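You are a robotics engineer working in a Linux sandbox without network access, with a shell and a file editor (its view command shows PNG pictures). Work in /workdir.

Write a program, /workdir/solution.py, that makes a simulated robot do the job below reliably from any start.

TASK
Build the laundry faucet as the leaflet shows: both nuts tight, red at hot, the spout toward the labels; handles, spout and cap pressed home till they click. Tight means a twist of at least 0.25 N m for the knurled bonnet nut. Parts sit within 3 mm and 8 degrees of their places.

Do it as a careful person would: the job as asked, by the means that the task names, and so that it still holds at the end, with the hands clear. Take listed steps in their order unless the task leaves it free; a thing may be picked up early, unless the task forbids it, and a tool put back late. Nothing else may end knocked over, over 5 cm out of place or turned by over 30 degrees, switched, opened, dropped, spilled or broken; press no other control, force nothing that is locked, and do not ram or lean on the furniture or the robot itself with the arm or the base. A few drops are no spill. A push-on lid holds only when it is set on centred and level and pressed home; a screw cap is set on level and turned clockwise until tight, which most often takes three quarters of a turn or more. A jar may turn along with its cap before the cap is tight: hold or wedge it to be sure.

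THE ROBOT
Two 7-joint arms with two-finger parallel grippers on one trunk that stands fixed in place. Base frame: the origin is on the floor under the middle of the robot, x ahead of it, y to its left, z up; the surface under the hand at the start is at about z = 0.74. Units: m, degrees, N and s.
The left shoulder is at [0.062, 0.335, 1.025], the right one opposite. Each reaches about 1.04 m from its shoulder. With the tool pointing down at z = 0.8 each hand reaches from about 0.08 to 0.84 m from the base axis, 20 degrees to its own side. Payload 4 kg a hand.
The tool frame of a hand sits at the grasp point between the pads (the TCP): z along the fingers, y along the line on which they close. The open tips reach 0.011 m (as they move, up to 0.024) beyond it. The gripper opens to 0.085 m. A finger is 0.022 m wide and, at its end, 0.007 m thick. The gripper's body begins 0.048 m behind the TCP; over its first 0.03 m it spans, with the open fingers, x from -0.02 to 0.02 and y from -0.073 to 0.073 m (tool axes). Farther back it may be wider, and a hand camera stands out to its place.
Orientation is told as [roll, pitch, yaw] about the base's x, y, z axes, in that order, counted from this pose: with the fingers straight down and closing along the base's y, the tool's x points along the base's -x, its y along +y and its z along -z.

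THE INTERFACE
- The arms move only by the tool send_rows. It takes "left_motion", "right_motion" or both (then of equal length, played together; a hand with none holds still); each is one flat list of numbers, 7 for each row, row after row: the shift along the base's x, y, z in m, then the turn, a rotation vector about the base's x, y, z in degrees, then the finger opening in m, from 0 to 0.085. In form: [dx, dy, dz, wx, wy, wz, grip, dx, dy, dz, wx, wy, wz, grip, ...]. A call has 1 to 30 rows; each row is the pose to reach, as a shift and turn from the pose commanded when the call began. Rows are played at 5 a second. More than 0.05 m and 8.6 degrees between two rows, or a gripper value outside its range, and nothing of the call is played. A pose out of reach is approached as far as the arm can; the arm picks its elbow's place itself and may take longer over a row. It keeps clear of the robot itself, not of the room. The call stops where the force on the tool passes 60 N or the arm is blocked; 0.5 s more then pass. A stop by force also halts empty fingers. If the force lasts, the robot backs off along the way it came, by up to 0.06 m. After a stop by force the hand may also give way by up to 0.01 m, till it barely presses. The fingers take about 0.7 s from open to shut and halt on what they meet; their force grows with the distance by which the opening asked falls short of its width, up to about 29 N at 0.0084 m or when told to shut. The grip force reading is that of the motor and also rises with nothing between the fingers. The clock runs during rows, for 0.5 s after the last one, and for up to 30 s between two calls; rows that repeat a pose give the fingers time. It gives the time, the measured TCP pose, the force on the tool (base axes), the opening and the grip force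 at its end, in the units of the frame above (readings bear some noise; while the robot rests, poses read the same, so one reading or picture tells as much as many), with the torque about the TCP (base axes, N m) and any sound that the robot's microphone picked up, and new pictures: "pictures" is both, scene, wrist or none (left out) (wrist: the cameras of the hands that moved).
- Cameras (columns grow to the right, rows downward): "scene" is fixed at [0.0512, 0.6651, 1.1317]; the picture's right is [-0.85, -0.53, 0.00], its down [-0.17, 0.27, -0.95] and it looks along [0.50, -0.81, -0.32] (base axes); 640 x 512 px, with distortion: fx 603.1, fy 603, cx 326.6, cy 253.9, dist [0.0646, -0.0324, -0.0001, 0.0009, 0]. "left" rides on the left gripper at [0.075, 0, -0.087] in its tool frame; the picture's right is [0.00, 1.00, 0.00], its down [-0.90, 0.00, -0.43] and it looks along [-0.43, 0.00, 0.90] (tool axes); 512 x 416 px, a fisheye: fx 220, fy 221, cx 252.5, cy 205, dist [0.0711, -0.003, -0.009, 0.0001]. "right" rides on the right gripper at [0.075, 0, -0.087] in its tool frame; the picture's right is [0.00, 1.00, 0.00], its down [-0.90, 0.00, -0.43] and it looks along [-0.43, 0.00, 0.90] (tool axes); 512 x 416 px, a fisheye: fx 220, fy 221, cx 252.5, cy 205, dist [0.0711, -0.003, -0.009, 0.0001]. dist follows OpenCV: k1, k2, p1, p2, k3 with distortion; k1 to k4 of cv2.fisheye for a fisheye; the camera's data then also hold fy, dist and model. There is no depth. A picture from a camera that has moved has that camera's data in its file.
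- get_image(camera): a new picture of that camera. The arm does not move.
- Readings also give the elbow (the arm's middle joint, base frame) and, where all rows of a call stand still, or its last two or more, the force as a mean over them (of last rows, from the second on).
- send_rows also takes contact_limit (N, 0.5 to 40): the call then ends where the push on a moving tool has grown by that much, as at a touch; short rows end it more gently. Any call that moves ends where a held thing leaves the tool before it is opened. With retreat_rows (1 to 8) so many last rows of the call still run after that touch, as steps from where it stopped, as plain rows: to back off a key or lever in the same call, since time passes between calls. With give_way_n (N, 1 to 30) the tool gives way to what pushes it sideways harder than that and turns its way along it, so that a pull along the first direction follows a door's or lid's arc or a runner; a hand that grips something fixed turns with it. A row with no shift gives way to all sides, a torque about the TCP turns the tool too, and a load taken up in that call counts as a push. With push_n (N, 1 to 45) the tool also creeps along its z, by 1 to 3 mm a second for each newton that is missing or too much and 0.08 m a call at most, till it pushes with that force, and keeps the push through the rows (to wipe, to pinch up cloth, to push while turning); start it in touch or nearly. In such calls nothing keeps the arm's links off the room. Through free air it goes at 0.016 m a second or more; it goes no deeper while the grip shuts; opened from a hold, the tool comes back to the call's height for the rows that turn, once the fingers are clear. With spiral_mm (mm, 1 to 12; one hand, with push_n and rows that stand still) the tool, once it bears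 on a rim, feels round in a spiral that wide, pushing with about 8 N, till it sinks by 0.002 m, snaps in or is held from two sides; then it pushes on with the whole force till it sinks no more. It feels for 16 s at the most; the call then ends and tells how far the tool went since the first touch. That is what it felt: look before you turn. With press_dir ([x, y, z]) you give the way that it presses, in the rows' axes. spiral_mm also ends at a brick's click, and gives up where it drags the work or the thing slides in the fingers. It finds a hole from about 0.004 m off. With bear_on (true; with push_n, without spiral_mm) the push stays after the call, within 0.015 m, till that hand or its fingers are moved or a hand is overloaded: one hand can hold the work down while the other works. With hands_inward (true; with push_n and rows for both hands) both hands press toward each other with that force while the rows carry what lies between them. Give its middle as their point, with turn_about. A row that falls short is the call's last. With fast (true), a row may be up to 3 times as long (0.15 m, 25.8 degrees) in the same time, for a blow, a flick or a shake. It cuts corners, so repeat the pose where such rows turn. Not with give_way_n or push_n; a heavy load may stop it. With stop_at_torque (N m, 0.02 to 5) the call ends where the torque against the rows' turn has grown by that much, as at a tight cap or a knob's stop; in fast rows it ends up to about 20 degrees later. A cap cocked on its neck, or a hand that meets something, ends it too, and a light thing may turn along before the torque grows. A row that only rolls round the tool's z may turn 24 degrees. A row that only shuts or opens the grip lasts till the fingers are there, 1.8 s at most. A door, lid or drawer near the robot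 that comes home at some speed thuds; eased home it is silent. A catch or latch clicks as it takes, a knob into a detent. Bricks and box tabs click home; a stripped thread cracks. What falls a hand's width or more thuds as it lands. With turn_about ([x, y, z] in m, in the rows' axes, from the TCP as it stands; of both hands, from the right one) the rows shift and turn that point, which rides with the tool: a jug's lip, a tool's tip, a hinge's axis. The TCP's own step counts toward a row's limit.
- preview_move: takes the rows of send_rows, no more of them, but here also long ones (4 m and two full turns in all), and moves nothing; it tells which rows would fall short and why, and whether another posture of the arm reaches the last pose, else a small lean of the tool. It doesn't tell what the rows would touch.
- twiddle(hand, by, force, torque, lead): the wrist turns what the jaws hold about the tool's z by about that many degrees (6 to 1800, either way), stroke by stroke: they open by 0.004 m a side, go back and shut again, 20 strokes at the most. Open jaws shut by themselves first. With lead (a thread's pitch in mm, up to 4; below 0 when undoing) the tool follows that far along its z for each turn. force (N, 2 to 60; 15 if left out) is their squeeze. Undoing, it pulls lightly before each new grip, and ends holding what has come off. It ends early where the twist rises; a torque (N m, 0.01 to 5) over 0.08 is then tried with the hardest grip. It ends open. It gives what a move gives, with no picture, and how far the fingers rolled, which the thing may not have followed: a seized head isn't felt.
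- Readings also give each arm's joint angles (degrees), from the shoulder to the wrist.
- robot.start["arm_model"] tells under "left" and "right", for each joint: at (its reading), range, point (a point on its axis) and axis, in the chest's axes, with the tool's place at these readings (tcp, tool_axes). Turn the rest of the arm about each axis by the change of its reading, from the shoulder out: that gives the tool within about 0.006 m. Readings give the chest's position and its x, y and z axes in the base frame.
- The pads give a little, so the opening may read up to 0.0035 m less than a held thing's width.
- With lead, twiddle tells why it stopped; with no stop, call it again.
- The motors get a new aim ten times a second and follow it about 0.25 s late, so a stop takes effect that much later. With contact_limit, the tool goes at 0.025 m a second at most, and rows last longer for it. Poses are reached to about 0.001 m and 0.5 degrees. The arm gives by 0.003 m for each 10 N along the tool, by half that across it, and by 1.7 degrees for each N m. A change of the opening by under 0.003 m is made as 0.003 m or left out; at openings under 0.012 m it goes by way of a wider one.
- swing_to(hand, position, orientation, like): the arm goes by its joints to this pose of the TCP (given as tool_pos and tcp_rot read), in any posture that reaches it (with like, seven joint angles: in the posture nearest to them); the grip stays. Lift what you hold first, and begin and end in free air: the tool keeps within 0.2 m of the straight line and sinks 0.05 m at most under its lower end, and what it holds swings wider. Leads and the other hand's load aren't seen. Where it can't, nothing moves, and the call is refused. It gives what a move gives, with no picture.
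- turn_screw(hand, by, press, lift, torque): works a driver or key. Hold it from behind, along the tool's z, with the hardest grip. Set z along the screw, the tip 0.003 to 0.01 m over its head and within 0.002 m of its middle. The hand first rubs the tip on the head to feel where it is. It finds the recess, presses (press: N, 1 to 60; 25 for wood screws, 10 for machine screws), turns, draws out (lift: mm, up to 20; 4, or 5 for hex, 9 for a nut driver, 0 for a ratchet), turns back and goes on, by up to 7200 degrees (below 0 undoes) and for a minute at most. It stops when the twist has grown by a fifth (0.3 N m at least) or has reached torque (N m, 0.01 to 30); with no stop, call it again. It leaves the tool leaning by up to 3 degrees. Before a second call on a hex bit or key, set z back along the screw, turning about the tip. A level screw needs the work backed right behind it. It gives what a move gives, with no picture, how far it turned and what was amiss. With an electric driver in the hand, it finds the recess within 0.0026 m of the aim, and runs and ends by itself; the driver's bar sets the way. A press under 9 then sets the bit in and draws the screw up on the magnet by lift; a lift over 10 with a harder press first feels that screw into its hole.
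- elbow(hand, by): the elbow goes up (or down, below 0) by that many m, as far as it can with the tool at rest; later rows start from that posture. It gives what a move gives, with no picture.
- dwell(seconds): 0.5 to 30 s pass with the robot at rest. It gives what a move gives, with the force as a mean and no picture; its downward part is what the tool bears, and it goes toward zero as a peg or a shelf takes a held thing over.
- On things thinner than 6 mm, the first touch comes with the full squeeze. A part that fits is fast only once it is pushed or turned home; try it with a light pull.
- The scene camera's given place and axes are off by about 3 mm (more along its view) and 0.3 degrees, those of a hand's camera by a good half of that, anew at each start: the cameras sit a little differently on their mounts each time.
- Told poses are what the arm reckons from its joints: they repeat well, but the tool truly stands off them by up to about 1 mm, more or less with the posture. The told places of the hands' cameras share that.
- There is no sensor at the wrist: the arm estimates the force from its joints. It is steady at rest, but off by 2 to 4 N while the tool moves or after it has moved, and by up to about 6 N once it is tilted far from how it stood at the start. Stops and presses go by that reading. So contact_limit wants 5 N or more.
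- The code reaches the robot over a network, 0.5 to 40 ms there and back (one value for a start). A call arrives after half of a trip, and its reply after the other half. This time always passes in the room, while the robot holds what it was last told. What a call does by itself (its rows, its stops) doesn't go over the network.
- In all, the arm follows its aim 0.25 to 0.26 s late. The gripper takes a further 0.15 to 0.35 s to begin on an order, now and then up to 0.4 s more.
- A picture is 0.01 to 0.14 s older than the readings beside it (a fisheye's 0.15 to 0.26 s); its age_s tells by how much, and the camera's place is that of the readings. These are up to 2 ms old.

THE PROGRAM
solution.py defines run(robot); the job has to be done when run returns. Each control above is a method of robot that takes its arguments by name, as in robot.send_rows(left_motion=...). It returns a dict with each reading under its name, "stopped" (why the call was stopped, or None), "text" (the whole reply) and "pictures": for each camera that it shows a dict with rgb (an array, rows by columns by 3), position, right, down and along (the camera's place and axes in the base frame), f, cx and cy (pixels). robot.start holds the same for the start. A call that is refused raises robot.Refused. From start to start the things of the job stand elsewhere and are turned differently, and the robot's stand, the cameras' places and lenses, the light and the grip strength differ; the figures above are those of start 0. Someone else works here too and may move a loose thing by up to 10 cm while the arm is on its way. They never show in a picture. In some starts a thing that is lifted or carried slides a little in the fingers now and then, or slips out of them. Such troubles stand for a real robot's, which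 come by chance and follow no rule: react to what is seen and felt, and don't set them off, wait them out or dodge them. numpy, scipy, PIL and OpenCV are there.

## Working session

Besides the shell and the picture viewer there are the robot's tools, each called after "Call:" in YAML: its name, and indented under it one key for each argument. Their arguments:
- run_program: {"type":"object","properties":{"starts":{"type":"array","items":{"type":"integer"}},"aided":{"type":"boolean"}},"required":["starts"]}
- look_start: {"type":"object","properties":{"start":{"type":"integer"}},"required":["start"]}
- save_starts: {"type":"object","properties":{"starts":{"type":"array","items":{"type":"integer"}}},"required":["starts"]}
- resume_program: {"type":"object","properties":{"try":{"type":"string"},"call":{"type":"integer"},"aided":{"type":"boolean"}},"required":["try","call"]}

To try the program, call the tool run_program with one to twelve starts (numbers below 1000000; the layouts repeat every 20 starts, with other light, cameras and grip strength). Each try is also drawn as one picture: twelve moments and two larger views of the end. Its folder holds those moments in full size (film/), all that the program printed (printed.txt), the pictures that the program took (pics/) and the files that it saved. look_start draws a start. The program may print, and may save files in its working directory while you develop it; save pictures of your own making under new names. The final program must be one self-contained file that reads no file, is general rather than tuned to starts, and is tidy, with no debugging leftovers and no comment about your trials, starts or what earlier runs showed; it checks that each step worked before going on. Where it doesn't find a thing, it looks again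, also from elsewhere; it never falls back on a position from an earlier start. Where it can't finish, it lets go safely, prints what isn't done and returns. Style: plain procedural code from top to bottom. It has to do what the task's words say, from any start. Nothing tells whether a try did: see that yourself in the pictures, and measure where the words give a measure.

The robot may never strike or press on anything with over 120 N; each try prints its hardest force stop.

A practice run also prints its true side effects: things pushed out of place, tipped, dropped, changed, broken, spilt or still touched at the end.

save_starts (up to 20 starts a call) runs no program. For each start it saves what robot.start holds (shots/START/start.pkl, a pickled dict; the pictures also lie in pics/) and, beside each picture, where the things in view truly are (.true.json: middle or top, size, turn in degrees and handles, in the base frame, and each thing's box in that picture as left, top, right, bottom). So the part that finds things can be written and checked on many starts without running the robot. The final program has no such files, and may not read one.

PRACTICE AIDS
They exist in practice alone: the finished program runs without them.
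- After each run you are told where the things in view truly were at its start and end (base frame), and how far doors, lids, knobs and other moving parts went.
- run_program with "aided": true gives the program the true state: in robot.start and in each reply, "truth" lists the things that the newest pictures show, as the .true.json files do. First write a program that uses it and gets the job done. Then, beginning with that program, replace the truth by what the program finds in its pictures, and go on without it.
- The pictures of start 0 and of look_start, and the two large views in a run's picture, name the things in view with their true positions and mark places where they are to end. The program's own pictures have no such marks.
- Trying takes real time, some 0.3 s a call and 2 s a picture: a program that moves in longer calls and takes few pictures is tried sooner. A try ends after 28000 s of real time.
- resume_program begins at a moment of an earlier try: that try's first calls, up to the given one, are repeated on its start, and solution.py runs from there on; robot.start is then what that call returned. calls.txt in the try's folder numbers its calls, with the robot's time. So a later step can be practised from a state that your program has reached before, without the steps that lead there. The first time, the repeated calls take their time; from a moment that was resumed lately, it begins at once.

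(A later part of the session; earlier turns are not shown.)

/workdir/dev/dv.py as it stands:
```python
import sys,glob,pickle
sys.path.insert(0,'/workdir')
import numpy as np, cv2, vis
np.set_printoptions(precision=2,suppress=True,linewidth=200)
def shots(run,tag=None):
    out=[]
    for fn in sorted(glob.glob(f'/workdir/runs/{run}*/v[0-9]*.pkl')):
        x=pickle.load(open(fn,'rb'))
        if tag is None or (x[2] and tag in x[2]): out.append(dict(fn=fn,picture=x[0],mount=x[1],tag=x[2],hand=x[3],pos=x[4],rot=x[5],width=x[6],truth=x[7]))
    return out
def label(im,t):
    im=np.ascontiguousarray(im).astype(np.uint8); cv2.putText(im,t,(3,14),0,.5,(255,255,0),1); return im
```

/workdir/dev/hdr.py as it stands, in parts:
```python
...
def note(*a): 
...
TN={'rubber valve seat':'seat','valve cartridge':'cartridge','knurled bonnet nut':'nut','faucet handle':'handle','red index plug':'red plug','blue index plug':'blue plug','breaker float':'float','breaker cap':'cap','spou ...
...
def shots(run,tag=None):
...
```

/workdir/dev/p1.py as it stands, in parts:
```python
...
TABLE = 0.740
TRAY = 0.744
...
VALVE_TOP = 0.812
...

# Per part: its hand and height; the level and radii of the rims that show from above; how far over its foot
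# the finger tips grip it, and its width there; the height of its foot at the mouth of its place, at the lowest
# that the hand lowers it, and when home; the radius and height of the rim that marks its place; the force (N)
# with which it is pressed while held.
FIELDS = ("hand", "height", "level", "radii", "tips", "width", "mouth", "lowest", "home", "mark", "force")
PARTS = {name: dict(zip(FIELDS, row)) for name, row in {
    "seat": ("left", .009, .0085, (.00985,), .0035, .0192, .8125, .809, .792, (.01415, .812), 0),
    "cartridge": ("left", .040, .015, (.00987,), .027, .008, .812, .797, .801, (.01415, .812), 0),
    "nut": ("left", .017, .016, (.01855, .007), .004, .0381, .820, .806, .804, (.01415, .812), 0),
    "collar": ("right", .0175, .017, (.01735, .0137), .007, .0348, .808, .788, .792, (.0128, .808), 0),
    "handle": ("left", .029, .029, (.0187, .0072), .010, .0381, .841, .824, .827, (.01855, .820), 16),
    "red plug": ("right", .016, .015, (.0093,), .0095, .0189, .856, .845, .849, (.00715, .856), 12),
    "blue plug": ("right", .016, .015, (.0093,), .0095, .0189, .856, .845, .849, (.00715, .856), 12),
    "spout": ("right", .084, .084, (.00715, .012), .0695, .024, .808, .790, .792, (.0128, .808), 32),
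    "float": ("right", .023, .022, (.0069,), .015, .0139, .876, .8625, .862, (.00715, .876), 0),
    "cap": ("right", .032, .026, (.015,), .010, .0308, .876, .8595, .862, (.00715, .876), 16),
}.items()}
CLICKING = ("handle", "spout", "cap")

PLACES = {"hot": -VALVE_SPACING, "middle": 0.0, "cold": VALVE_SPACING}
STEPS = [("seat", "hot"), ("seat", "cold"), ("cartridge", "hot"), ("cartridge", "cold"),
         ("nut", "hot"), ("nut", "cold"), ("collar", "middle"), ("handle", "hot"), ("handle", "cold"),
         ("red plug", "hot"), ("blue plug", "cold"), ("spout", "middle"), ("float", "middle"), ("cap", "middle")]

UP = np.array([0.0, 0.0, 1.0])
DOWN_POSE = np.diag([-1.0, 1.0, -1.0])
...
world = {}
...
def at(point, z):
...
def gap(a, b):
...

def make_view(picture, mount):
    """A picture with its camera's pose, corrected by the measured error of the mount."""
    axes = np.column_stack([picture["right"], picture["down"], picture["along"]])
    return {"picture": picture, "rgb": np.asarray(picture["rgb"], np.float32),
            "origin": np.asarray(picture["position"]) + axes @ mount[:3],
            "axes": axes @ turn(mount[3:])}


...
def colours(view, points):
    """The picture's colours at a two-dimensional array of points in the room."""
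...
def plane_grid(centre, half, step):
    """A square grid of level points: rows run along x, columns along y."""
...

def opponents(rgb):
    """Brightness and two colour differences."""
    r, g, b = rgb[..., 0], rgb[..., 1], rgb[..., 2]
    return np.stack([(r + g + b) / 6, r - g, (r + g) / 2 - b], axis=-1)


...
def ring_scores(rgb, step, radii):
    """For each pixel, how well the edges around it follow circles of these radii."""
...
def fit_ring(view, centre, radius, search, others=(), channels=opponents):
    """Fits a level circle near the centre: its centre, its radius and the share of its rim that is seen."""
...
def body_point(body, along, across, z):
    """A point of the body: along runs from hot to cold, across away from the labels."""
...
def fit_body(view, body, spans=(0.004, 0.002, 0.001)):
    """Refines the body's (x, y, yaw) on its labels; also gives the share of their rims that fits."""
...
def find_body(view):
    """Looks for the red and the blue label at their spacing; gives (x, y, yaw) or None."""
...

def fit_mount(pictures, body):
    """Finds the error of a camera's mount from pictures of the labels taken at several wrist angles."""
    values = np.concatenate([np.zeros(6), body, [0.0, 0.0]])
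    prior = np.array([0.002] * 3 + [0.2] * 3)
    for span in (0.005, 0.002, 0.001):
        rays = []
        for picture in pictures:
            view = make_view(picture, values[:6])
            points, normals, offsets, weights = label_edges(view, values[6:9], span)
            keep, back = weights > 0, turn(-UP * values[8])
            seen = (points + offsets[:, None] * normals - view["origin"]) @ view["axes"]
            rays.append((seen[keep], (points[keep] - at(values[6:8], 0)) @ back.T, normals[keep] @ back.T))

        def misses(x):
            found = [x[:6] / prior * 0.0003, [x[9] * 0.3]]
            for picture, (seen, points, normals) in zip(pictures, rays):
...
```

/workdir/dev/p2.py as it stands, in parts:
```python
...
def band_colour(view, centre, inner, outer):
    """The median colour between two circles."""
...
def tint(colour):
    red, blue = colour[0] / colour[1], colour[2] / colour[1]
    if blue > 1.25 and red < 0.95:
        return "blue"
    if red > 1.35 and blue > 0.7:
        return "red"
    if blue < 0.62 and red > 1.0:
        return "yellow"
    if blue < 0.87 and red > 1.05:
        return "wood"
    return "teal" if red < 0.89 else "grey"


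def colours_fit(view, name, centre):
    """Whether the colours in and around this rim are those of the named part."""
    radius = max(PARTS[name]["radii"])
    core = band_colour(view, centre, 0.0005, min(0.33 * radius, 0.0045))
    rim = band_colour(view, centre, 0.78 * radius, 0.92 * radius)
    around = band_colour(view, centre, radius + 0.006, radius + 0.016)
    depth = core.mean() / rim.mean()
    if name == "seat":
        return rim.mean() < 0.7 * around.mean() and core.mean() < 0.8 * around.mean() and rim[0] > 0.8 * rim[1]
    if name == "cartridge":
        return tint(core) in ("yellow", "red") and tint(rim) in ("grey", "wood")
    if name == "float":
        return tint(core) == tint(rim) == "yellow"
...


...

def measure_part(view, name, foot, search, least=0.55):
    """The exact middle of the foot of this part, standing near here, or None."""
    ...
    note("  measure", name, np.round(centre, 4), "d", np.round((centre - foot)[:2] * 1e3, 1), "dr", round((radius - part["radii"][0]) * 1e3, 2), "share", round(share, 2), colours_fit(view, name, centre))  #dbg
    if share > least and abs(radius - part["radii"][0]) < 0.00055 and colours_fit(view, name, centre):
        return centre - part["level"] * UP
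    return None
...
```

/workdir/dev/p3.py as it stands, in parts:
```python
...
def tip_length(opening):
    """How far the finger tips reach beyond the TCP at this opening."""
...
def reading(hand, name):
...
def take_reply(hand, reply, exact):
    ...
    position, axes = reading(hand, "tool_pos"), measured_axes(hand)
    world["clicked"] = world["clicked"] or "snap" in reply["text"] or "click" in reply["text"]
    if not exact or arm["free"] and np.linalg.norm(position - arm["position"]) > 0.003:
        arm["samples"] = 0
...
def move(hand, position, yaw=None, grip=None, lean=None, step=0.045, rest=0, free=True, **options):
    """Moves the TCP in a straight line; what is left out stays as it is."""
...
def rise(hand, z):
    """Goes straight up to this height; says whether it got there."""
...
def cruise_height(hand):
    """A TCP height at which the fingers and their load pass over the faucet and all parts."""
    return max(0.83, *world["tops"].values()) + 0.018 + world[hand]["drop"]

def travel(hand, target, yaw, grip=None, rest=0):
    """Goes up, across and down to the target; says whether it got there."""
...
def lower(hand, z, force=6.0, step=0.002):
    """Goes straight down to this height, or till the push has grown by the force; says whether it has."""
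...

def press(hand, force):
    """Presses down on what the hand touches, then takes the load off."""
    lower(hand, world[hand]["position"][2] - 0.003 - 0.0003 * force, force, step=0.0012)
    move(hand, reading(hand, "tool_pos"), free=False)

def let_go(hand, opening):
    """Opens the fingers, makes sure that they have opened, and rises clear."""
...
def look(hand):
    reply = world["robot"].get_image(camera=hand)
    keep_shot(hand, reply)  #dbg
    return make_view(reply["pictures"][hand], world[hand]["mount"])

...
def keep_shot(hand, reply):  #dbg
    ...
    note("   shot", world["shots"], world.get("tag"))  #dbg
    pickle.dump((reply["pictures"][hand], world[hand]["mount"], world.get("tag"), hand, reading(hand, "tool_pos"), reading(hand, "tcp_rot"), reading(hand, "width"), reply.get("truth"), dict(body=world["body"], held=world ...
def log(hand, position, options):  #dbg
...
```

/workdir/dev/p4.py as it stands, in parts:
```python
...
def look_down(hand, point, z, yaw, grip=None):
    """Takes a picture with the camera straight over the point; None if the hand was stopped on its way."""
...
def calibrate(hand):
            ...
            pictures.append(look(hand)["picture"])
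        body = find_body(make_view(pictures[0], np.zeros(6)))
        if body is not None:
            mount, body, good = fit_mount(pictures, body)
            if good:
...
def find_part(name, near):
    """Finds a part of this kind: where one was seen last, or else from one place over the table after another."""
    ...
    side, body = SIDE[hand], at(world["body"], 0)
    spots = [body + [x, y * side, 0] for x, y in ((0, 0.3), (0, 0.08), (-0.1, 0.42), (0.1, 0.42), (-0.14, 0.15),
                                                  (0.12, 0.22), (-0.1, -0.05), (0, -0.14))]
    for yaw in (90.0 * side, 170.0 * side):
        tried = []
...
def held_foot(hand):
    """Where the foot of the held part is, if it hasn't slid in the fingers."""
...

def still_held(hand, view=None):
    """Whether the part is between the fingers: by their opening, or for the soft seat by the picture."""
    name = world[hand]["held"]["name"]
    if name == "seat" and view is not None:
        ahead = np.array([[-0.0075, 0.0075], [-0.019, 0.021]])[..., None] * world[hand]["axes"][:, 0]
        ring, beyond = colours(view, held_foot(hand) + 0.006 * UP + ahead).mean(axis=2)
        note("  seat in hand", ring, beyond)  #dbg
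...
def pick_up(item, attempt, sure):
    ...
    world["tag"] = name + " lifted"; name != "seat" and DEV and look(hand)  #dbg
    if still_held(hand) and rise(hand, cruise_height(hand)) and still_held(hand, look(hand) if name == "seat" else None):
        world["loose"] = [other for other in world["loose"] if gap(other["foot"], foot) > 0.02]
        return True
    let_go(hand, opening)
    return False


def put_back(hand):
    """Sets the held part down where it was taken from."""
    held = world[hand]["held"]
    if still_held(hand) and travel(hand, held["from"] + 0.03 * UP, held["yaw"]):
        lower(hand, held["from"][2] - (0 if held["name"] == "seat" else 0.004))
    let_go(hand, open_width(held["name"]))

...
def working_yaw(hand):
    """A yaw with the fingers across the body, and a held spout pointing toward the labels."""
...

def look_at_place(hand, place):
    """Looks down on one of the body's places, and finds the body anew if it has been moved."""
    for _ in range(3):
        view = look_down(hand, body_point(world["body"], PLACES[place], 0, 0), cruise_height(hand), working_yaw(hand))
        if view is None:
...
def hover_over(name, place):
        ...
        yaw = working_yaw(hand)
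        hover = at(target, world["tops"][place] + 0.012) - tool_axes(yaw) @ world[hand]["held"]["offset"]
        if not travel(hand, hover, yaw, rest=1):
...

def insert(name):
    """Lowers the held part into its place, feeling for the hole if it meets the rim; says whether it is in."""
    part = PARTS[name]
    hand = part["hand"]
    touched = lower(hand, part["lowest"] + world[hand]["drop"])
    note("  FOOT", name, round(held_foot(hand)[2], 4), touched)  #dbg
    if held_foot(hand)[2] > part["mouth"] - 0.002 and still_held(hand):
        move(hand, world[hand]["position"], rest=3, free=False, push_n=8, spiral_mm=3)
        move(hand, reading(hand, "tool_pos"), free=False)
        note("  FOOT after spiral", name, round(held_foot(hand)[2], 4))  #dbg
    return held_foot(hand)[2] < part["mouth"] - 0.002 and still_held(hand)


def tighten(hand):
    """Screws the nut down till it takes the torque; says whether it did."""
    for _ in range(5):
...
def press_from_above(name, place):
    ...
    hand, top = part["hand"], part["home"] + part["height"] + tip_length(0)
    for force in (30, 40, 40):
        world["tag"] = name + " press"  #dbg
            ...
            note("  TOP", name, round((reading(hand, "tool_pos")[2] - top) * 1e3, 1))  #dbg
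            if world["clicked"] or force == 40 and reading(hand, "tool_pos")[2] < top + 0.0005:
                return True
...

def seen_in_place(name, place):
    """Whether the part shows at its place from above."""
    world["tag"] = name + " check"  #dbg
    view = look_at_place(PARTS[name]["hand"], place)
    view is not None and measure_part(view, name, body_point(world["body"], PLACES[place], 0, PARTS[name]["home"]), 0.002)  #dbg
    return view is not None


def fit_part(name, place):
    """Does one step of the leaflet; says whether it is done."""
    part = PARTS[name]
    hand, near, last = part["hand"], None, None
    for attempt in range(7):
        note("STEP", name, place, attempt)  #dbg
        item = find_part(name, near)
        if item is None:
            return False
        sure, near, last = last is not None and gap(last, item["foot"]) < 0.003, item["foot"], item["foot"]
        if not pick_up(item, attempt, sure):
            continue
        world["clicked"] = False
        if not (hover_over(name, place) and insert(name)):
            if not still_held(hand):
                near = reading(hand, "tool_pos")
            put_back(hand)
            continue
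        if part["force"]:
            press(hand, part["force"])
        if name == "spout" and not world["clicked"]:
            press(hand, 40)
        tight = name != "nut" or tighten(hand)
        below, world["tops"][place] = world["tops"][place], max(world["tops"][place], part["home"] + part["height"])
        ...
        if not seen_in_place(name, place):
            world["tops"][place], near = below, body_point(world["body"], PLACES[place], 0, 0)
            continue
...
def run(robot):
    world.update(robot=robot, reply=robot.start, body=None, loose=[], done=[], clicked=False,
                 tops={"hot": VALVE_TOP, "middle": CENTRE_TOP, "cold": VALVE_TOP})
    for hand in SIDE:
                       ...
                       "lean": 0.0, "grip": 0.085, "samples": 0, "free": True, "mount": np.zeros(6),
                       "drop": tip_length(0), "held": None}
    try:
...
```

```bash
cd /workdir; for s in 41 42 47 52; do grep -A4 "shot.* check" runs/009_start$s/log.txt | grep measure | sed -E 's/\[ ?0\.[0-9]+ +-?0\.[0-9]+ +0\.[0-9 ]+\]//; s/  measure //; s/ +/ /g' | tr '\n' '|'; echo; done; cat > /tmp/m.py <<'E'
exec(open('/workdir/dev/hdr.py').read())
rows=[]
for st in (41,42,47,52):
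  r=[]
  for s in shots(f'009_start{st}'):
    if s['tag'] in('seat aim',) and len(r)==0 or 'check' in s['tag']:
      nm=s['tag'].rsplit(' ',1)[0]; v=make_view(s['picture'],s['mount'])
      if len(s['done']) in (3,5,8,10): continue
      c=at(v['origin'],PARTS[nm]['home']+PARTS[nm]['level'])
      r.append(colours(v,plane_grid(c,.024,.00046)))
  rows.append(np.hstack(r[:11]))
cv2.imwrite('/tmp/o.png',np.vstack(rows)[...,::-1].astype(np.uint8))
E
python3 /tmp/m.py
```

```text
seat d [-0.1 0.3] dr 1.0 share 0.96 True|seat d [-0.1 0.1] dr 1.01 share 0.98 True|cartridge d [0.1 0.3] dr 0.19 share 0.88 True|cartridge d [0.2 0.2] dr 0.3 share 1.0 True|nut d [0.4 0.1] dr 0.11 share 0.63 False|nut d [ 0.3 -0.1] dr 0.14 share 0.68 False|collar d [ 0. -0.6] dr -0.23 share 0.79 True|handle d [0.3 0.5] dr 0.16 share 0.77 False|handle d [ 0.6 -0.1] dr 0.42 share 0.72 False|red plug d [0.6 0.4] dr -0.08 share 1.0 True|blue plug d [0.5 0.1] dr -0.1 share 1.0 True|spout d [0.1 0.1] dr -0.05 share 1.0 True|float d [ 0.1 -0.5] dr 0.17 share 1.0 True|cap d [0. 0.3] dr 0.28 share 0.7 True|
seat d [0.1 0.3] dr 0.94 share 0.72 True|seat d [0. 0.1] dr 0.91 share 0.81 True|cartridge d [-0.1 0.4] dr 0.2 share 0.94 True|cartridge d [-0.2 0.3] dr 0.25 share 0.87 True|nut d [0.1 0.4] dr 0.41 share 0.74 False|nut d [0.5 0.7] dr 0.76 share 0.68 False|collar d [ 0.7 -0.5] dr -0.25 share 0.9 True|handle d [-0.1 0.3] dr 0.35 share 0.74 True|handle d [0.1 0.5] dr 0.32 share 0.77 True|red plug d [-0.7 -0. ] dr -0.08 share 1.0 True|blue plug d [-0.3 0. ] dr -0.11 share 1.0 True|spout d [-0.5 -0.1] dr -0.02 share 1.0 True|float d [-0.6 -0.2] dr 0.2 share 1.0 True|cap d [-0.7 0.2] dr 0.23 share 0.69 True|
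seat d [0.1 0.3] dr 1.4 share 0.81 True|seat d [-0.1 0.3] dr 1.68 share 0.76 True|cartridge d [-0.2 0.2] dr 1.18 share 0.7 True|cartridge d [ 0.4 -0.1] dr 0.3 share 0.7 True|nut d [-0.2 0. ] dr 0.62 share 0.72 False|nut d [-0.2 0.2] dr 0.6 share 0.59 False|collar d [1. 0.1] dr -0.37 share 0.73 True|handle d [-0.1 0.6] dr 0.47 share 0.76 True|handle d [ 0.5 -0. ] dr 0.37 share 0.76 True|red plug d [0.4 0.7] dr -0.02 share 1.0 True|blue plug d [1.1 0. ] dr -0.02 share 0.99 True|spout d [ 0.4 -0.1] dr 0.03 share 1.0 True|float d [1. 0.3] dr 0.08 share 0.94 True|cap d [0.5 0.1] dr 0.39 share 0.66 True|
seat d [0.1 0.1] dr 1.07 share 0.91 True|seat d [0.2 0.2] dr 1.02 share 0.81 True|cartridge d [-0.3 0.2] dr 0.15 share 1.0 True|cartridge d [-0.4 0.2] dr 0.15 share 1.0 True|nut d [ 0.4 -0. ] dr 0.2 share 0.71 False|nut d [-0.1 0.1] dr 0.44 share 0.67 False|collar d [-0.3 0.4] dr 0.12 share 0.61 True|handle d [-0.4 0.4] dr 0.35 share 0.76 True|handle d [-0.6 0.9] dr 0.27 share 0.77 True|red plug d [-0.6 -0.3] dr -0.06 share 1.0 True|blue plug d [-0.5 -0.3] dr -0.08 share 0.98 True|spout d [ 0.8 -0.1] dr -0.26 share 1.0 True|float d [0.3 0.2] dr 0.28 share 0.97 True|cap d [ 0.3 -0.1] dr 0.57 share 0.62 True|
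```

View /tmp/o.png

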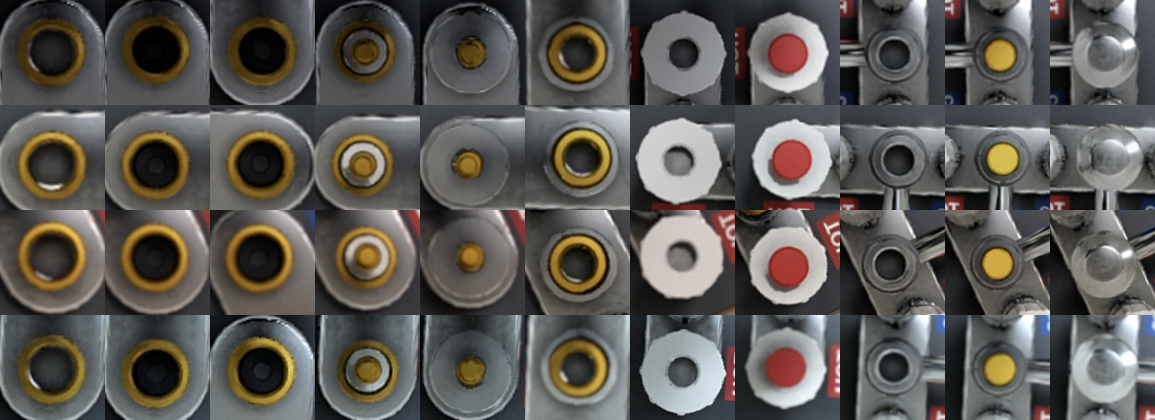

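```bash
cd /workdir; cat > /tmp/m.py <<'E'
exec(open('/workdir/dev/hdr.py').read())
for st in (41,42,47,52):
  for s in shots(f'009_start{st}','seat'):
    if s['tag'] in('seat aim','seat check'):
      v=make_view(s['picture'],s['mount']); b=fit_body(v,s['body'])[0]
      c=body_point(b,PLACES[STEPS[len(s['done'])][1]],0,.8005)
      a=band_colour(v,c,.0055,.008); core=band_colour(v,c,.0005,.003); br=band_colour(v,at(c,.812),.0118,.0132)
      print(st,s['tag'],a.round(),core.round(),br.round(),round(a.mean()/br.mean(),2),round(a.mean()/core.mean(),2))
E
python3 /tmp/m.py; grep -c "survey" runs/009_start*/log.txt; sed -n 1,200p runs/009_start52/log.txt | grep -E "STEP|shot|parts|measure" | head -60 | cut -c1-260
```

```text
41 seat aim [25. 25. 26.] [40. 40. 41.] [74. 53. 15.] 0.54 0.63
41 seat check [3. 3. 4.] [7. 7. 8.] [74. 55. 16.] 0.07 0.49
41 seat aim [27. 27. 27.] [41. 41. 43.] [77. 56. 17.] 0.54 0.65
41 seat check [5. 5. 6.] [14. 14. 16.] [86. 64. 18.] 0.09 0.36
42 seat aim [46. 45. 43.] [70. 69. 68.] [158. 123.  48.] 0.41 0.65
42 seat check [17. 18. 20.] [25. 26. 27.] [137. 108.  42.] 0.19 0.71
42 seat aim [41. 40. 40.] [64. 63. 62.] [137. 105.  39.] 0.43 0.64
42 seat check [18. 19. 20.] [26. 27. 29.] [142. 109.  41.] 0.2 0.7
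47 seat aim [47. 44. 43.] [70. 66. 64.] [175. 130.  52.] 0.38 0.67
47 seat check [23. 22. 22.] [28. 26. 27.] [166. 125.  49.] 0.2 0.83
47 seat aim [42. 39. 38.] [64. 61. 59.] [161. 121.  50.] 0.36 0.64
47 seat check [22. 21. 22.] [30. 29. 30.] [163. 121.  48.] 0.19 0.73
52 seat aim [37. 40. 40.] [57. 61. 61.] [114.  93.  35.] 0.49 0.65
52 seat check [10. 12. 14.] [20. 22. 25.] [123. 102.  39.] 0.14 0.55
52 seat aim [45. 49. 51.] [68. 74. 77.] [145. 123.  52.] 0.45 0.66
52 seat check [15. 18. 20.] [32. 36. 41.] [155. 132.  53.] 0.16 0.48
runs/009_start41/log.txt:6
runs/009_start42/log.txt:5
runs/009_start47/log.txt:6
runs/009_start52/log.txt:15
   shot 1 locate
   shot 2 calibrate
   shot 3 calibrate
   shot 4 calibrate
   shot 5 calibrate
   shot 6 calibrate
   shot 7 calibrate
   shot 8 calibrate
   shot 9 calibrate
STEP seat hot 0
   shot 10 seat survey
  parts [('cartridge', [0.545, 0.297, 0.744], 0.96), ('cartridge', [0.545, 0.381, 0.744], 0.94), ('nut', [0.612, 0.382, 0.744], 0.89), ('nut', [0.613, 0.298, 0.744], 0.98), ('nut', [0.691, 0.385, 0.744], 0.91), ('handle', [0.686, 0.384, 0.744], 1.01), ('handle
   shot 11 seat survey
  parts [('cartridge', [0.545, 0.381, 0.744], 0.73), ('cartridge', [0.546, 0.297, 0.744], 0.75), ('nut', [0.613, 0.382, 0.744], 0.88), ('nut', [0.614, 0.297, 0.744], 0.96), ('handle', [0.687, 0.382, 0.744], 0.89), ('handle', [0.688, 0.298, 0.744], 0.9)]
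   shot 12 seat survey
  parts [('cartridge', [0.544, 0.382, 0.744], 0.87), ('nut', [0.612, 0.384, 0.744], 1.02), ('handle', [0.685, 0.385, 0.744], 0.92), ('handle', [0.686, 0.302, 0.744], 0.66)]
   shot 13 seat survey
  parts [('cartridge', [0.544, 0.382, 0.744], 0.82), ('nut', [0.612, 0.383, 0.744], 1.04), ('handle', [0.687, 0.384, 0.744], 0.94)]
   shot 14 seat survey
  parts [('cartridge', [0.543, 0.38, 0.744], 0.75), ('cartridge', [0.544, 0.296, 0.744], 0.77), ('cartridge', [0.56, 0.072, 0.792], 0.46), ('nut', [0.611, 0.382, 0.744], 0.99), ('nut', [0.612, 0.297, 0.744], 1.05), ('nut', [0.696, 0.302, 0.744], 0.89), ('handl
   shot 15 seat survey
  parts [('cartridge', [0.543, 0.382, 0.744], 0.75), ('cartridge', [0.545, 0.297, 0.744], 0.75), ('nut', [0.612, 0.383, 0.744], 1.03), ('nut', [0.613, 0.298, 0.744], 1.07), ('nut', [0.688, 0.3, 0.744], 0.87), ('handle', [0.687, 0.384, 0.744], 0.94), ('handle',
   shot 16 seat survey
  parts []
   shot 17 seat survey
  parts [('cartridge', [0.631, -0.185, 0.744], 0.95), ('nut', [0.7, -0.188, 0.744], 0.63)]
   shot 18 seat survey
  parts [('seat', [0.627, 0.071, 0.792], 0.5), ('cartridge', [0.546, 0.382, 0.744], 1.02), ('cartridge', [0.547, 0.297, 0.744], 0.98), ('nut', [0.614, 0.383, 0.744], 1.02), ('nut', [0.615, 0.298, 0.744], 1.03), ('nut', [0.692, 0.385, 0.744], 0.87), ('nut', [0.
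   shot 19 seat close
  parts []
  measure seat [0.6208 0.0669 0.8005] d [-6.4 -3.7] dr 0.28 share 0.32 False
   shot 20 seat survey
  parts [('cartridge', [0.547, 0.294, 0.744], 0.76), ('cartridge', [0.547, 0.378, 0.744], 0.77), ('nut', [0.614, 0.379, 0.744], 0.93), ('nut', [0.615, 0.295, 0.744], 0.99), ('nut', [0.692, 0.39, 0.744], 0.89), ('handle', [0.688, 0.379, 0.744], 0.95), ('handle'
   shot 21 seat survey
  parts [('cartridge', [0.545, 0.381, 0.744], 0.86), ('cartridge', [0.546, 0.297, 0.744], 0.83), ('nut', [0.613, 0.382, 0.744], 0.65)]
   shot 22 seat survey
  parts [('seat', [0.484, 0.383, 0.744], 0.98), ('cartridge', [0.546, 0.382, 0.744], 0.81), ('cartridge', [0.547, 0.298, 0.744], 0.71), ('nut', [0.614, 0.383, 0.744], 1.03), ('nut', [0.615, 0.297, 0.744], 1.01), ('nut', [0.689, 0.38, 0.744], 0.78), ('handle', 
   shot 23 seat close
  parts [('seat', [0.482, 0.381, 0.744], 1.06), ('seat', [0.483, 0.298, 0.744], 1.0), ('cartridge', [0.546, 0.382, 0.744], 0.77), ('cartridge', [0.547, 0.298, 0.744], 0.87)]
  measure seat [0.4813 0.3814 0.7525] d [-2.5 -1.1] dr 0.12 share 0.93 True
   shot 24 seat hover
   t92.8 l [481.2 381.6 771.7] e [-0.1  0.1  0.1] [0.0, -0.2, 89.9] F [0.2, 2.0, 0.5] w 0.0196 1.6  stopped in row 1 (left hand): the held thing left the tool; the commanded pose is now the measured one
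   shot 25 seat lifted
   shot 26 seat aim
   shot 27 seat above
   shot 28 seat check
  measure seat [0.6312 0.0501 0.8005] d [0.1 0.1] dr 1.07 share 0.91 True
STEP seat cold 0
   shot 29 seat close
  parts [('seat', [0.481, 0.296, 0.744], 1.08), ('cartridge', [0.545, 0.381, 0.744], 0.86), ('cartridge', [0.549, 0.297, 0.744], 0.76), ('nut', [0.612, 0.382, 0.744], 1.08), ('nut', [0.613, 0.298, 0.744], 1.11)]
  measure seat [0.4816 0.2961 0.7525] d [-0.9 -1.9] dr 0.09 share 0.98 True
   shot 30 seat hover
   shot 31 seat lifted
   shot 32 seat aim
   shot 33 seat above
   shot 34 seat check
  measure seat [0.5295 0.0552 0.8005] d [0.2 0.2] dr 1.02 share 0.81 True
STEP cartridge hot 0
   shot 35 cartridge close
  parts [('nut', [0.701, -0.188, 0.744], 0.72)]
```

```bash
cd /workdir; cat > /tmp/m.py <<'E'
exec(open('/workdir/dev/hdr.py').read())
ims=[]
for s in shots('009_start52','seat survey')[:4]:
    v=make_view(s['picture'],s['mount']); world.update(body=s['body'],tops=s['tops'],done=[])
    for c in ([.481,.381,.7525],[.482,.296,.7525]):
        c=np.array(c); g=plane_grid(c,.03,.001); sc=ring_scores(colours(v,g),.001,(.00985,)); 
        r=.00985; print(s['fn'][-7:],sc[25:36,25:36].max().round(2),band_colour(v,c,.0005,.0033),band_colour(v,c,.78*r,.92*r),band_colour(v,c,r+.006,r+.016),tint(band_colour(v,c,r+.008,r+.022)))
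    ims.append(s['picture']['rgb'])
cv2.imwrite('/tmp/o.png',np.hstack(ims[:2])[...,::-1].astype(np.uint8))
E
python3 /tmp/m.py
```

```text
010.pkl 0.83 [21.83 28.86 31.23] [24.37 31.34 34.37] [55.27 85.87 94.1 ] teal
010.pkl 0.84 [16.68 23.49 25.36] [23.83 30.27 33.75] [ 60.93  93.57 102.41] teal
011.pkl 0.77 [ 9.73 15.99 21.76] [54.26 68.55 76.11] [102.48 150.61 164.98] teal
011.pkl 0.8 [14.43 17.24 20.45] [38.42 48.58 53.56] [ 80.11 120.61 132.21] teal
012.pkl 0.86 [14.61 22.94 26.35] [31.24 36.87 40.01] [ 60.62 100.15 109.43] teal
012.pkl 0.0 [1. 1. 1.] [1. 1. 1.] [1. 1. 1.] grey
013.pkl 0.77 [2.64 5.12 7.  ] [37.1  46.66 52.7 ] [ 80.37 122.96 135.65] teal
013.pkl 0.72 [5.94 7.08 9.17] [37.51 46.07 50.84] [ 79.97 122.51 134.51] teal
```

View /tmp/o.png

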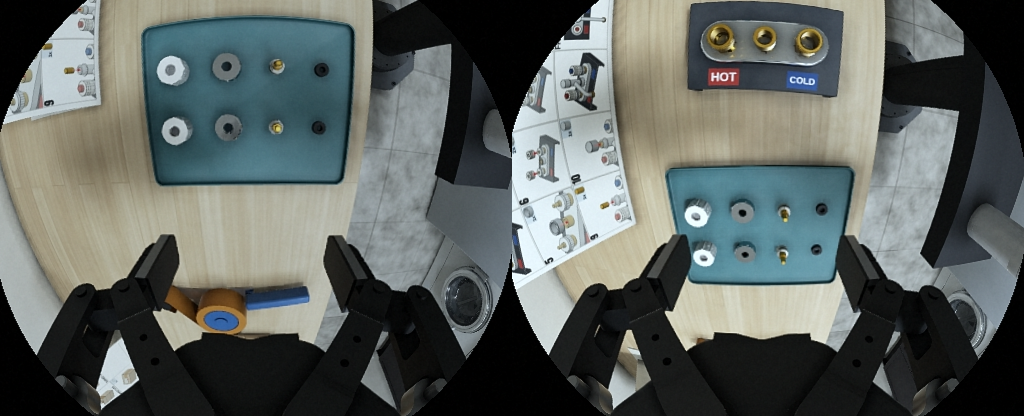

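```bash
cd /workdir; cat > /tmp/m.py <<'E'
exec(open('/workdir/dev/hdr.py').read())
def q(c): return np.array([c[0]/c[1],c[2]/c[1]])
R={}
for run in [f'008_start{st}' for st in (21,23,24,25,26,28,29,30,31,33,36,39)]+[f'009_start{s}' for s in (41,42,47,52)]:
  S=shots(run); W={}
  for s in S:
    v=make_view(s['picture'],np.zeros(6))
    if (s['tag']=='wide body' or s['tag']=='calibrate') and s['hand'] not in W:
        px=colours(v,plane_grid(at(v['origin'],TABLE),.15,.003)).reshape(-1,3)+1
        w=px[(px[:,0]>1.2*px[:,2])&(px[:,0]<2.3*px[:,2])&(px[:,1]>px[:,2])&(px[:,1]>50)]; W[s['hand']]=q(np.median(w,0)); R.setdefault('wood',[]).append(np.r_[W[s['hand']],len(w)/len(px),0])
    if 'close' in s['tag']:
        nm=TN.get(s['tag'][6:]) or s['tag'][:-6]
        f=measure_part(v,nm,at(v['origin'],TRAY),.009)
        if f is None: continue
        c=f+UP*PARTS[nm]['level']; r=max(PARTS[nm]['radii'])
        for k,col in ((nm,band_colour(v,c,.78*r,.92*r)),('teal',band_colour(v,f,r+.008,r+.022)))+(((nm+' core',band_colour(v,c,.0005,.003)),) if nm in('cartridge','cap') else ()):
            R.setdefault(k,[]).append(np.r_[q(col),q(col)/W[s['hand']]*[1.2,.77]])
for k,v in R.items(): v=np.array(v); print(k.ljust(15),len(v),'raw',v.min(0)[:2],v.max(0)[:2],'balanced',v.min(0)[2:],v.max(0)[2:], np.median(v,0))
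E
python3 /tmp/m.py
```

```text
wood            32 raw [1.05 0.75] [1.25 0.87] balanced [0.28 0.  ] [0.83 0.  ] [1.14 0.81 0.63 0.  ]
seat            20 raw [0.81 0.93] [1.1  1.14] balanced [0.93 0.92] [1.05 1.01] [0.95 1.02 1.   0.97]
teal            179 raw [0.58 0.93] [0.96 1.13] balanced [0.66 0.89] [1.01 1.01] [0.71 1.03 0.76 0.98]
cartridge       20 raw [0.93 0.9 ] [1.1  1.03] balanced [1.05 0.87] [1.09 0.93] [1.02 0.96 1.07 0.91]
cartridge core  20 raw [1.14 0.32] [1.36 0.45] balanced [1.2 0.3] [1.41 0.41] [1.25 0.37 1.33 0.36]
nut             21 raw [0.91 0.91] [1.1  1.08] balanced [1.04 0.91] [1.1  0.97] [1.01 0.98 1.06 0.93]
handle          20 raw [0.93 0.9 ] [1.09 1.04] balanced [1.05 0.91] [1.08 0.96] [1.02 0.98 1.07 0.93]
blue plug       16 raw [0.55 1.63] [0.66 1.83] balanced [0.58 1.54] [0.68 1.77] [0.61 1.69 0.65 1.6 ]
red plug        17 raw [2.22 0.88] [2.98 0.96] balanced [2.52 0.84] [3.09 0.9 ] [2.62 0.91 2.74 0.87]
cap             17 raw [0.95 0.92] [1.06 1.  ] balanced [1.05 0.88] [1.11 0.93] [1.02 0.96 1.08 0.91]
cap core        17 raw [0.94 0.94] [1.06 1.03] balanced [1.05 0.91] [1.11 0.96] [1.02 0.97 1.07 0.93]
spout           16 raw [0.95 0.89] [1.07 1.01] balanced [1.05 0.88] [1.12 0.92] [1.02 0.94 1.09 0.9 ]
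float           16 raw [1.09 0.43] [1.22 0.5 ] balanced [1.22 0.42] [1.28 0.46] [1.18 0.46 1.25 0.43]
collar          16 raw [0.93 0.91] [1.04 1.02] balanced [1.04 0.9 ] [1.09 0.93] [1.01 0.96 1.06 0.92]
```

```bash
cd /workdir/dev; python3 - <<'E'
def rep(s,a,b,n=1):
    assert s.count(a)>=1,a
    return s.replace(a,b)
s=open('p1.py').read()
old=s[s.index("# Per part:"):s.index("PLACES =")]
new='''# Per part: its hand and height; the level and radii of the rims that show from above; how far over its foot
# the finger tips grip it, and its width there; the height of its foot at the mouth of its place, where the hand
# can lower it no more, and when home; the radius and height of the rim that marks its place; the force (N)
# with which it is pressed while held.
FIELDS = ("hand", "height", "level", "radii", "tips", "width", "mouth", "rest", "home", "mark", "force")
PARTS = {name: dict(zip(FIELDS, row)) for name, row in {
    "seat": ("left", .009, .0085, (.00985,), .0035, .0192, .8125, .8085, .792, (.01445, .812), 0),
    "cartridge": ("left", .040, .015, (.00987,), .027, .008, .812, .801, .801, (.01445, .812), 0),
    "nut": ("left", .017, .016, (.01855, .007), .004, .0381, .820, .810, .804, (.01445, .812), 0),
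    "collar": ("right", .0175, .017, (.01735, .0137), .007, .0348, .808, .792, .792, (.0128, .808), 0),
    "handle": ("left", .029, .029, (.0187, .0072), .010, .0381, .841, .828, .827, (.0189, .820), 24),
    "red plug": ("right", .016, .015, (.0093,), .0095, .0189, .856, .849, .849, (.0069, .856), 12),
    "blue plug": ("right", .016, .015, (.0093,), .0095, .0189, .856, .849, .849, (.0069, .856), 12),
    "spout": ("right", .084, .084, (.00715, .012), .0695, .024, .808, .7937, .792, (.0128, .808), 28),
    "float": ("right", .023, .022, (.0069,), .015, .0139, .876, .862, .862, (.0071, .876), 0),
    "cap": ("right", .032, .026, (.015,), .010, .0308, .876, .8635, .862, (.0075, .876), 18),
}.items()}
CLICKING = ("handle", "spout", "cap")

'''
s=s.replace(old,new)
s=rep(s,'''def make_view(picture, mount):
    """A picture with its camera's pose, corrected by the measured error of the mount."""''','''def make_view(picture, mount, gains):
    """A white-balanced picture with its camera's pose, corrected by the measured error of the mount."""''')
s=rep(s,'np.asarray(picture["rgb"], np.float32),','np.asarray(picture["rgb"], np.float32) * np.float32(gains),')
s=rep(s,'''def opponents(rgb):''','''def white_balance(view):
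    """Gains for red, green and blue that give the table's wood its plain colour."""
    pixels = colours(view, plane_grid(at(view["origin"], TABLE), 0.2, 0.004)).reshape(-1, 3)
    r, g, b = pixels.T
    wood = pixels[(r > 1.1 * b) & (r < 2.2 * b) & (g > b) & (g > 50)]
    if len(wood) < 500:
        return np.ones(3)
    colour = np.median(wood, axis=0)
    return np.clip(WOOD * colour[1] / colour, 0.85, 1.18)


def opponents(rgb):''')
s=rep(s,'UP = np.array([0.0, 0.0, 1.0])','WOOD = np.array([1.125, 1.0, 0.83])\nUP = np.array([0.0, 0.0, 1.0])')
s=rep(s,'def fit_mount(pictures, body):','def fit_mount(pictures, gains, body):')
s=rep(s,'make_view(picture, values[:6])','make_view(picture, values[:6], gains)')
open('p1.py','w').write(s)

s=open('p2.py').read()
s=rep(s,' and rim[0] > 0.8 * rim[1]','')
s=rep(s,'''    if blue < 0.62 and red > 1.0:
        return "yellow"
    if blue < 0.87 and red > 1.05:
        return "wood"
    return "teal" if red < 0.89 else "grey"''','''    if blue < 0.65 and red > 1.0:
        return "yellow"
    if blue < 0.9 and red > 1.05:
        return "wood"
    return "teal" if red < 0.86 else "grey"''')
s=rep(s,"def measure_part(view, name, foot, search, least=0.55):","def measure_part(view, name, foot, search):")
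s=rep(s,"share > least and","share > 0.55 and")
open('p2.py','w').write(s)

s=open('p3.py').read()
s=rep(s,'''    world["clicked"] = world["clicked"] or "snap" in reply["text"] or "click" in reply["text"]
    if not exact''','''    heard = reply["text"].partition("heard:")[2].split("\\n")[0]
    world["clicked"] = world["clicked"] or "snap" in heard or "click" in heard
    if "left the tool" in reply["text"]:
        world["near"] = position
    if "on the row's line" in reply["text"]:
        arm["position"] = at(arm["position"], position[2])
    elif not exact''')
s=rep(s,'''    lower(hand, world[hand]["position"][2] - 0.003 - 0.0003 * force, force, step=0.0012)
    move(hand, reading(hand, "tool_pos"), free=False)''','''    unload(hand)
    lower(hand, world[hand]["position"][2] - 0.002 - 0.00075 * force, force)
    unload(hand)''')
s=rep(s,'''def press(hand, force):''','''def unload(hand):
    """Takes the load off a hand that is pushing down."""
    z = reading(hand, "tool_pos")[2]
    if z > world[hand]["position"][2] + 0.0005:
        move(hand, at(world[hand]["position"], z), free=False)


def press(hand, force):''')
s=rep(s,'''    reply = world["robot"].get_image(camera=hand)
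    keep_shot(hand, reply)  #dbg
    return make_view(reply["pictures"][hand], world[hand]["mount"])''','''    arm, picture = world[hand], world["robot"].get_image(camera=hand)["pictures"][hand]
    if arm["gains"] is None:
        arm["gains"] = white_balance(make_view(picture, arm["mount"], np.ones(3)))
    return make_view(picture, arm["mount"], arm["gains"])''')
s=rep(s,'''max(0.83, *world["tops"].values()) + 0.018''','''max(0.83, *world["tops"].values()) + 0.022''')
s=rep(s,'''dict(body=world["body"],''','''dict(gains=world[hand]["gains"], body=world["body"],''')
s+='''def look(hand):  #dbg
    arm, reply = world[hand], world["robot"].get_image(camera=hand)  #dbg
    if arm["gains"] is None: arm["gains"] = white_balance(make_view(reply["pictures"][hand], arm["mount"], np.ones(3))); note("gains", arm["gains"])  #dbg
    keep_shot(hand, reply)  #dbg
    return make_view(reply["pictures"][hand], arm["mount"], arm["gains"])  #dbg
'''
open('p3.py','w').write(s)

s=open('p4.py').read()
s=rep(s,'''        body = find_body(make_view(pictures[0], np.zeros(6)))''','''        body = find_body(make_view(pictures[0], np.zeros(6), world[hand]["gains"]))''')
s=rep(s,'fit_mount(pictures, body)','fit_mount(pictures, world[hand]["gains"], body)')
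s=rep(s,'''    spots = [body + [x, y * side, 0] for x, y in ((0, 0.3), (0, 0.08), (-0.1, 0.42), (0.1, 0.42), (-0.14, 0.15),
                                                  (0.12, 0.22), (-0.1, -0.05), (0, -0.14))]
''','''    spots = [np.clip(body + [x, y * side, 0], [0.3, -0.42, 0], [0.72, 0.42, 0]) for x, y in
             ((0, 0.3), (0, 0.08), (0.1, 0.4), (-0.1, 0.36), (-0.14, 0.15), (0.12, 0.2), (-0.1, -0.05), (0, -0.14))]
''')
s=rep(s,'''    if still_held(hand) and rise(hand, cruise_height(hand)) and still_held(hand, look(hand) if name == "seat" else None):
        world["loose"] = [other for other in world["loose"] if gap(other["foot"], foot) > 0.02]
        return True
    let_go(hand, opening)
    return False
''','''    if not still_held(hand):
        let_go(hand, opening)
        return False
    if not (rise(hand, cruise_height(hand)) and still_held(hand, by_sight=True)):
        put_back(hand)
        return False
    world["loose"] = [other for other in world["loose"] if gap(other["foot"], foot) > 0.02]
    return True
''')
s=rep(s,'''def still_held(hand, view=None):
    """Whether the part is between the fingers: by their opening, or for the soft seat by the picture."""
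    name = world[hand]["held"]["name"]
    if name == "seat" and view is not None:''','''def still_held(hand, by_sight=False):
    """Whether the part is between the fingers; their opening tells, but the soft seat has to be seen."""
    name = world[hand]["held"]["name"]
    if name == "seat" and by_sight:''')
s=rep(s,'colours(view, held_foot(hand) + 0.006','colours(look(hand), held_foot(hand) + 0.006')
s=rep(s,'''    if still_held(hand) and travel(hand, held["from"] + 0.03 * UP, held["yaw"]):
        lower(hand, held["from"][2] - (0 if held["name"] == "seat" else 0.004))
''','''    world["tag"] = "put back"  #dbg
    if still_held(hand) and travel(hand, held["from"] + 0.035 * UP, held["yaw"], rest=2) and still_held(hand, True):
        lower(hand, held["from"][2] - 0.006)
        unload(hand)
''')
s=rep(s,'world["tops"][place] + 0.012)','world["tops"][place] + 0.02)')
a=s.index("def insert(name):"); b=s.index("def tighten")
s=s[:a]+'''def insert(name):
    """Lowers the held part into its place, feeling for the hole if it stops early; says whether it is in."""
    part = PARTS[name]
    hand = part["hand"]
    touched = lower(hand, part["rest"] - 0.007 + world[hand]["drop"], step=0.0025)
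    unload(hand)
    note("  FOOT", name, round(held_foot(hand)[2], 4), touched)  #dbg
    if held_foot(hand)[2] > (part["rest"] + part["mouth"]) / 2 and still_held(hand) and not world["clicked"]:
        move(hand, world[hand]["position"], rest=3, free=False, push_n=8, spiral_mm=3)
        note("  FOOT after spiral", name, round(held_foot(hand)[2], 4))  #dbg
    down = part["rest"] - 0.005 < held_foot(hand)[2] < part["mouth"] - 0.0015
    return still_held(hand) and (down or world["clicked"] and name in CLICKING)


'''+s[b:]
s=rep(s,'''    for force in (30, 40, 40):''','''    for force in (30, 38, 40):''')
s=rep(s,'top + 0.0005:','top + 0.0012:')
a=s.index("def seen_in_place"); b=s.index("def fit_part")
s=s[:a]+'''def seen_in_place(name, place):
    """Whether the part shows at its place from above."""
    part = PARTS[name]
    world["tag"] = name + " check"  #dbg
    for higher in (0.0, 0.03):
        view = look_at_place(part["hand"], place, higher)
        if view is None:
            continue
        wanted = body_point(world["body"], PLACES[place], 0, part["home"] + part["level"])
        centre, radius, share = fit_ring(view, wanted, part["radii"][0], 0.002, part["radii"][1:])
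        if name == "seat":
            brass = band_colour(view, at(centre, VALVE_TOP), 0.0118, 0.0132)
            looks_right = band_colour(view, centre, 0.0055, 0.008).mean() < 0.29 * brass.mean()
            note("  seat dark", round(band_colour(view, centre, 0.0055, 0.008).mean() / brass.mean(), 2))  #dbg
        else:
            looks_right = name in ("nut", "collar", "handle") or colours_fit(view, name, centre)
        note("  check", name, np.round((centre - wanted)[:2] * 1e3, 1), round((radius - part["radii"][0]) * 1e3, 2), round(share, 2), looks_right)  #dbg
        if looks_right and share > 0.45 and gap(centre, wanted) < 0.0025 and abs(radius - part["radii"][0]) < 0.002:
            return True
    return False


'''+s[b:]
s=rep(s,'def look_at_place(hand, place):','def look_at_place(hand, place, higher=0.0):')
s=rep(s,'''        view = look_down(hand, body_point(world["body"], PLACES[place], 0, 0), cruise_height(hand), working_yaw(hand))''','''        point = body_point(world["body"], PLACES[place], 0, 0)
        view = look_down(hand, point, cruise_height(hand) + higher, working_yaw(hand))''')
s=rep(s,'''    hand, near, last = part["hand"], None, None
''','''    hand, last, world["near"] = part["hand"], None, None
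''')
s=rep(s,'item = find_part(name, near)','item = find_part(name, world["near"])')
s=rep(s,'''        sure, near, last = last is not None and gap(last, item["foot"]) < 0.003, item["foot"], item["foot"]
''','''        sure = last is not None and gap(last, item["foot"]) < 0.003
        last = world["near"] = item["foot"]
''')
s=rep(s,'''            if not still_held(hand):
                near = reading(hand, "tool_pos")
            put_back''','''            put_back''')
s=rep(s,'''        if part["force"]:
''','''        if part["force"] and not (name in CLICKING and world["clicked"]):
''')
s=rep(s,'press(hand, 40)','press(hand, 38)')
s=rep(s,'world["tops"][place], near = below,','world["tops"][place], world["near"] = below,')
s=rep(s,'clicked=False,\n','clicked=False, near=None,\n')
s=rep(s,'"drop": tip_length(0), "held": None}','"gains": None, "drop": tip_length(0), "held": None}')
open('p4.py','w').write(s)
E
cat >> hdr.py <<'E'
def view_of(s):
    g=s.get('gains')
    if g is None: g=np.ones(3)
    return make_view(s['picture'],s['mount'],g)
E
cat > summ.sh <<'E'
#!/bin/bash
# unusual events of a batch
for d in /workdir/runs/$1*; do echo "== $(basename $d) $(tail -1 $d/printed.txt | cut -c1-200)"; grep -E "^STEP.* [1-9]$|spiral [a-z]|TOP|heard: [^s]|left the tool|direction|blocked|fell short|falls short|survey|locate" $d/log.txt | sed -E 's/^   t([0-9.]+) .*(heard: [a-z]+).*/  t\1 \2/; s/^   t([0-9.]+) . (\[[^]]*\]).*left the tool.*/  t\1 \2 LEFT/; s/shot [0-9]+ //' | grep -v "spout direction" | cut -c1-120 | uniq -c | sed 's/^ *1 //' | tr '\n' '|' | sed 's/  */ /g'; echo; done
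E
chmod +x summ.sh; cat p1.py p2.py p3.py p4.py > ../solution.py; cd ..; python3 -c "import solution"
```

```text
(no output)
```

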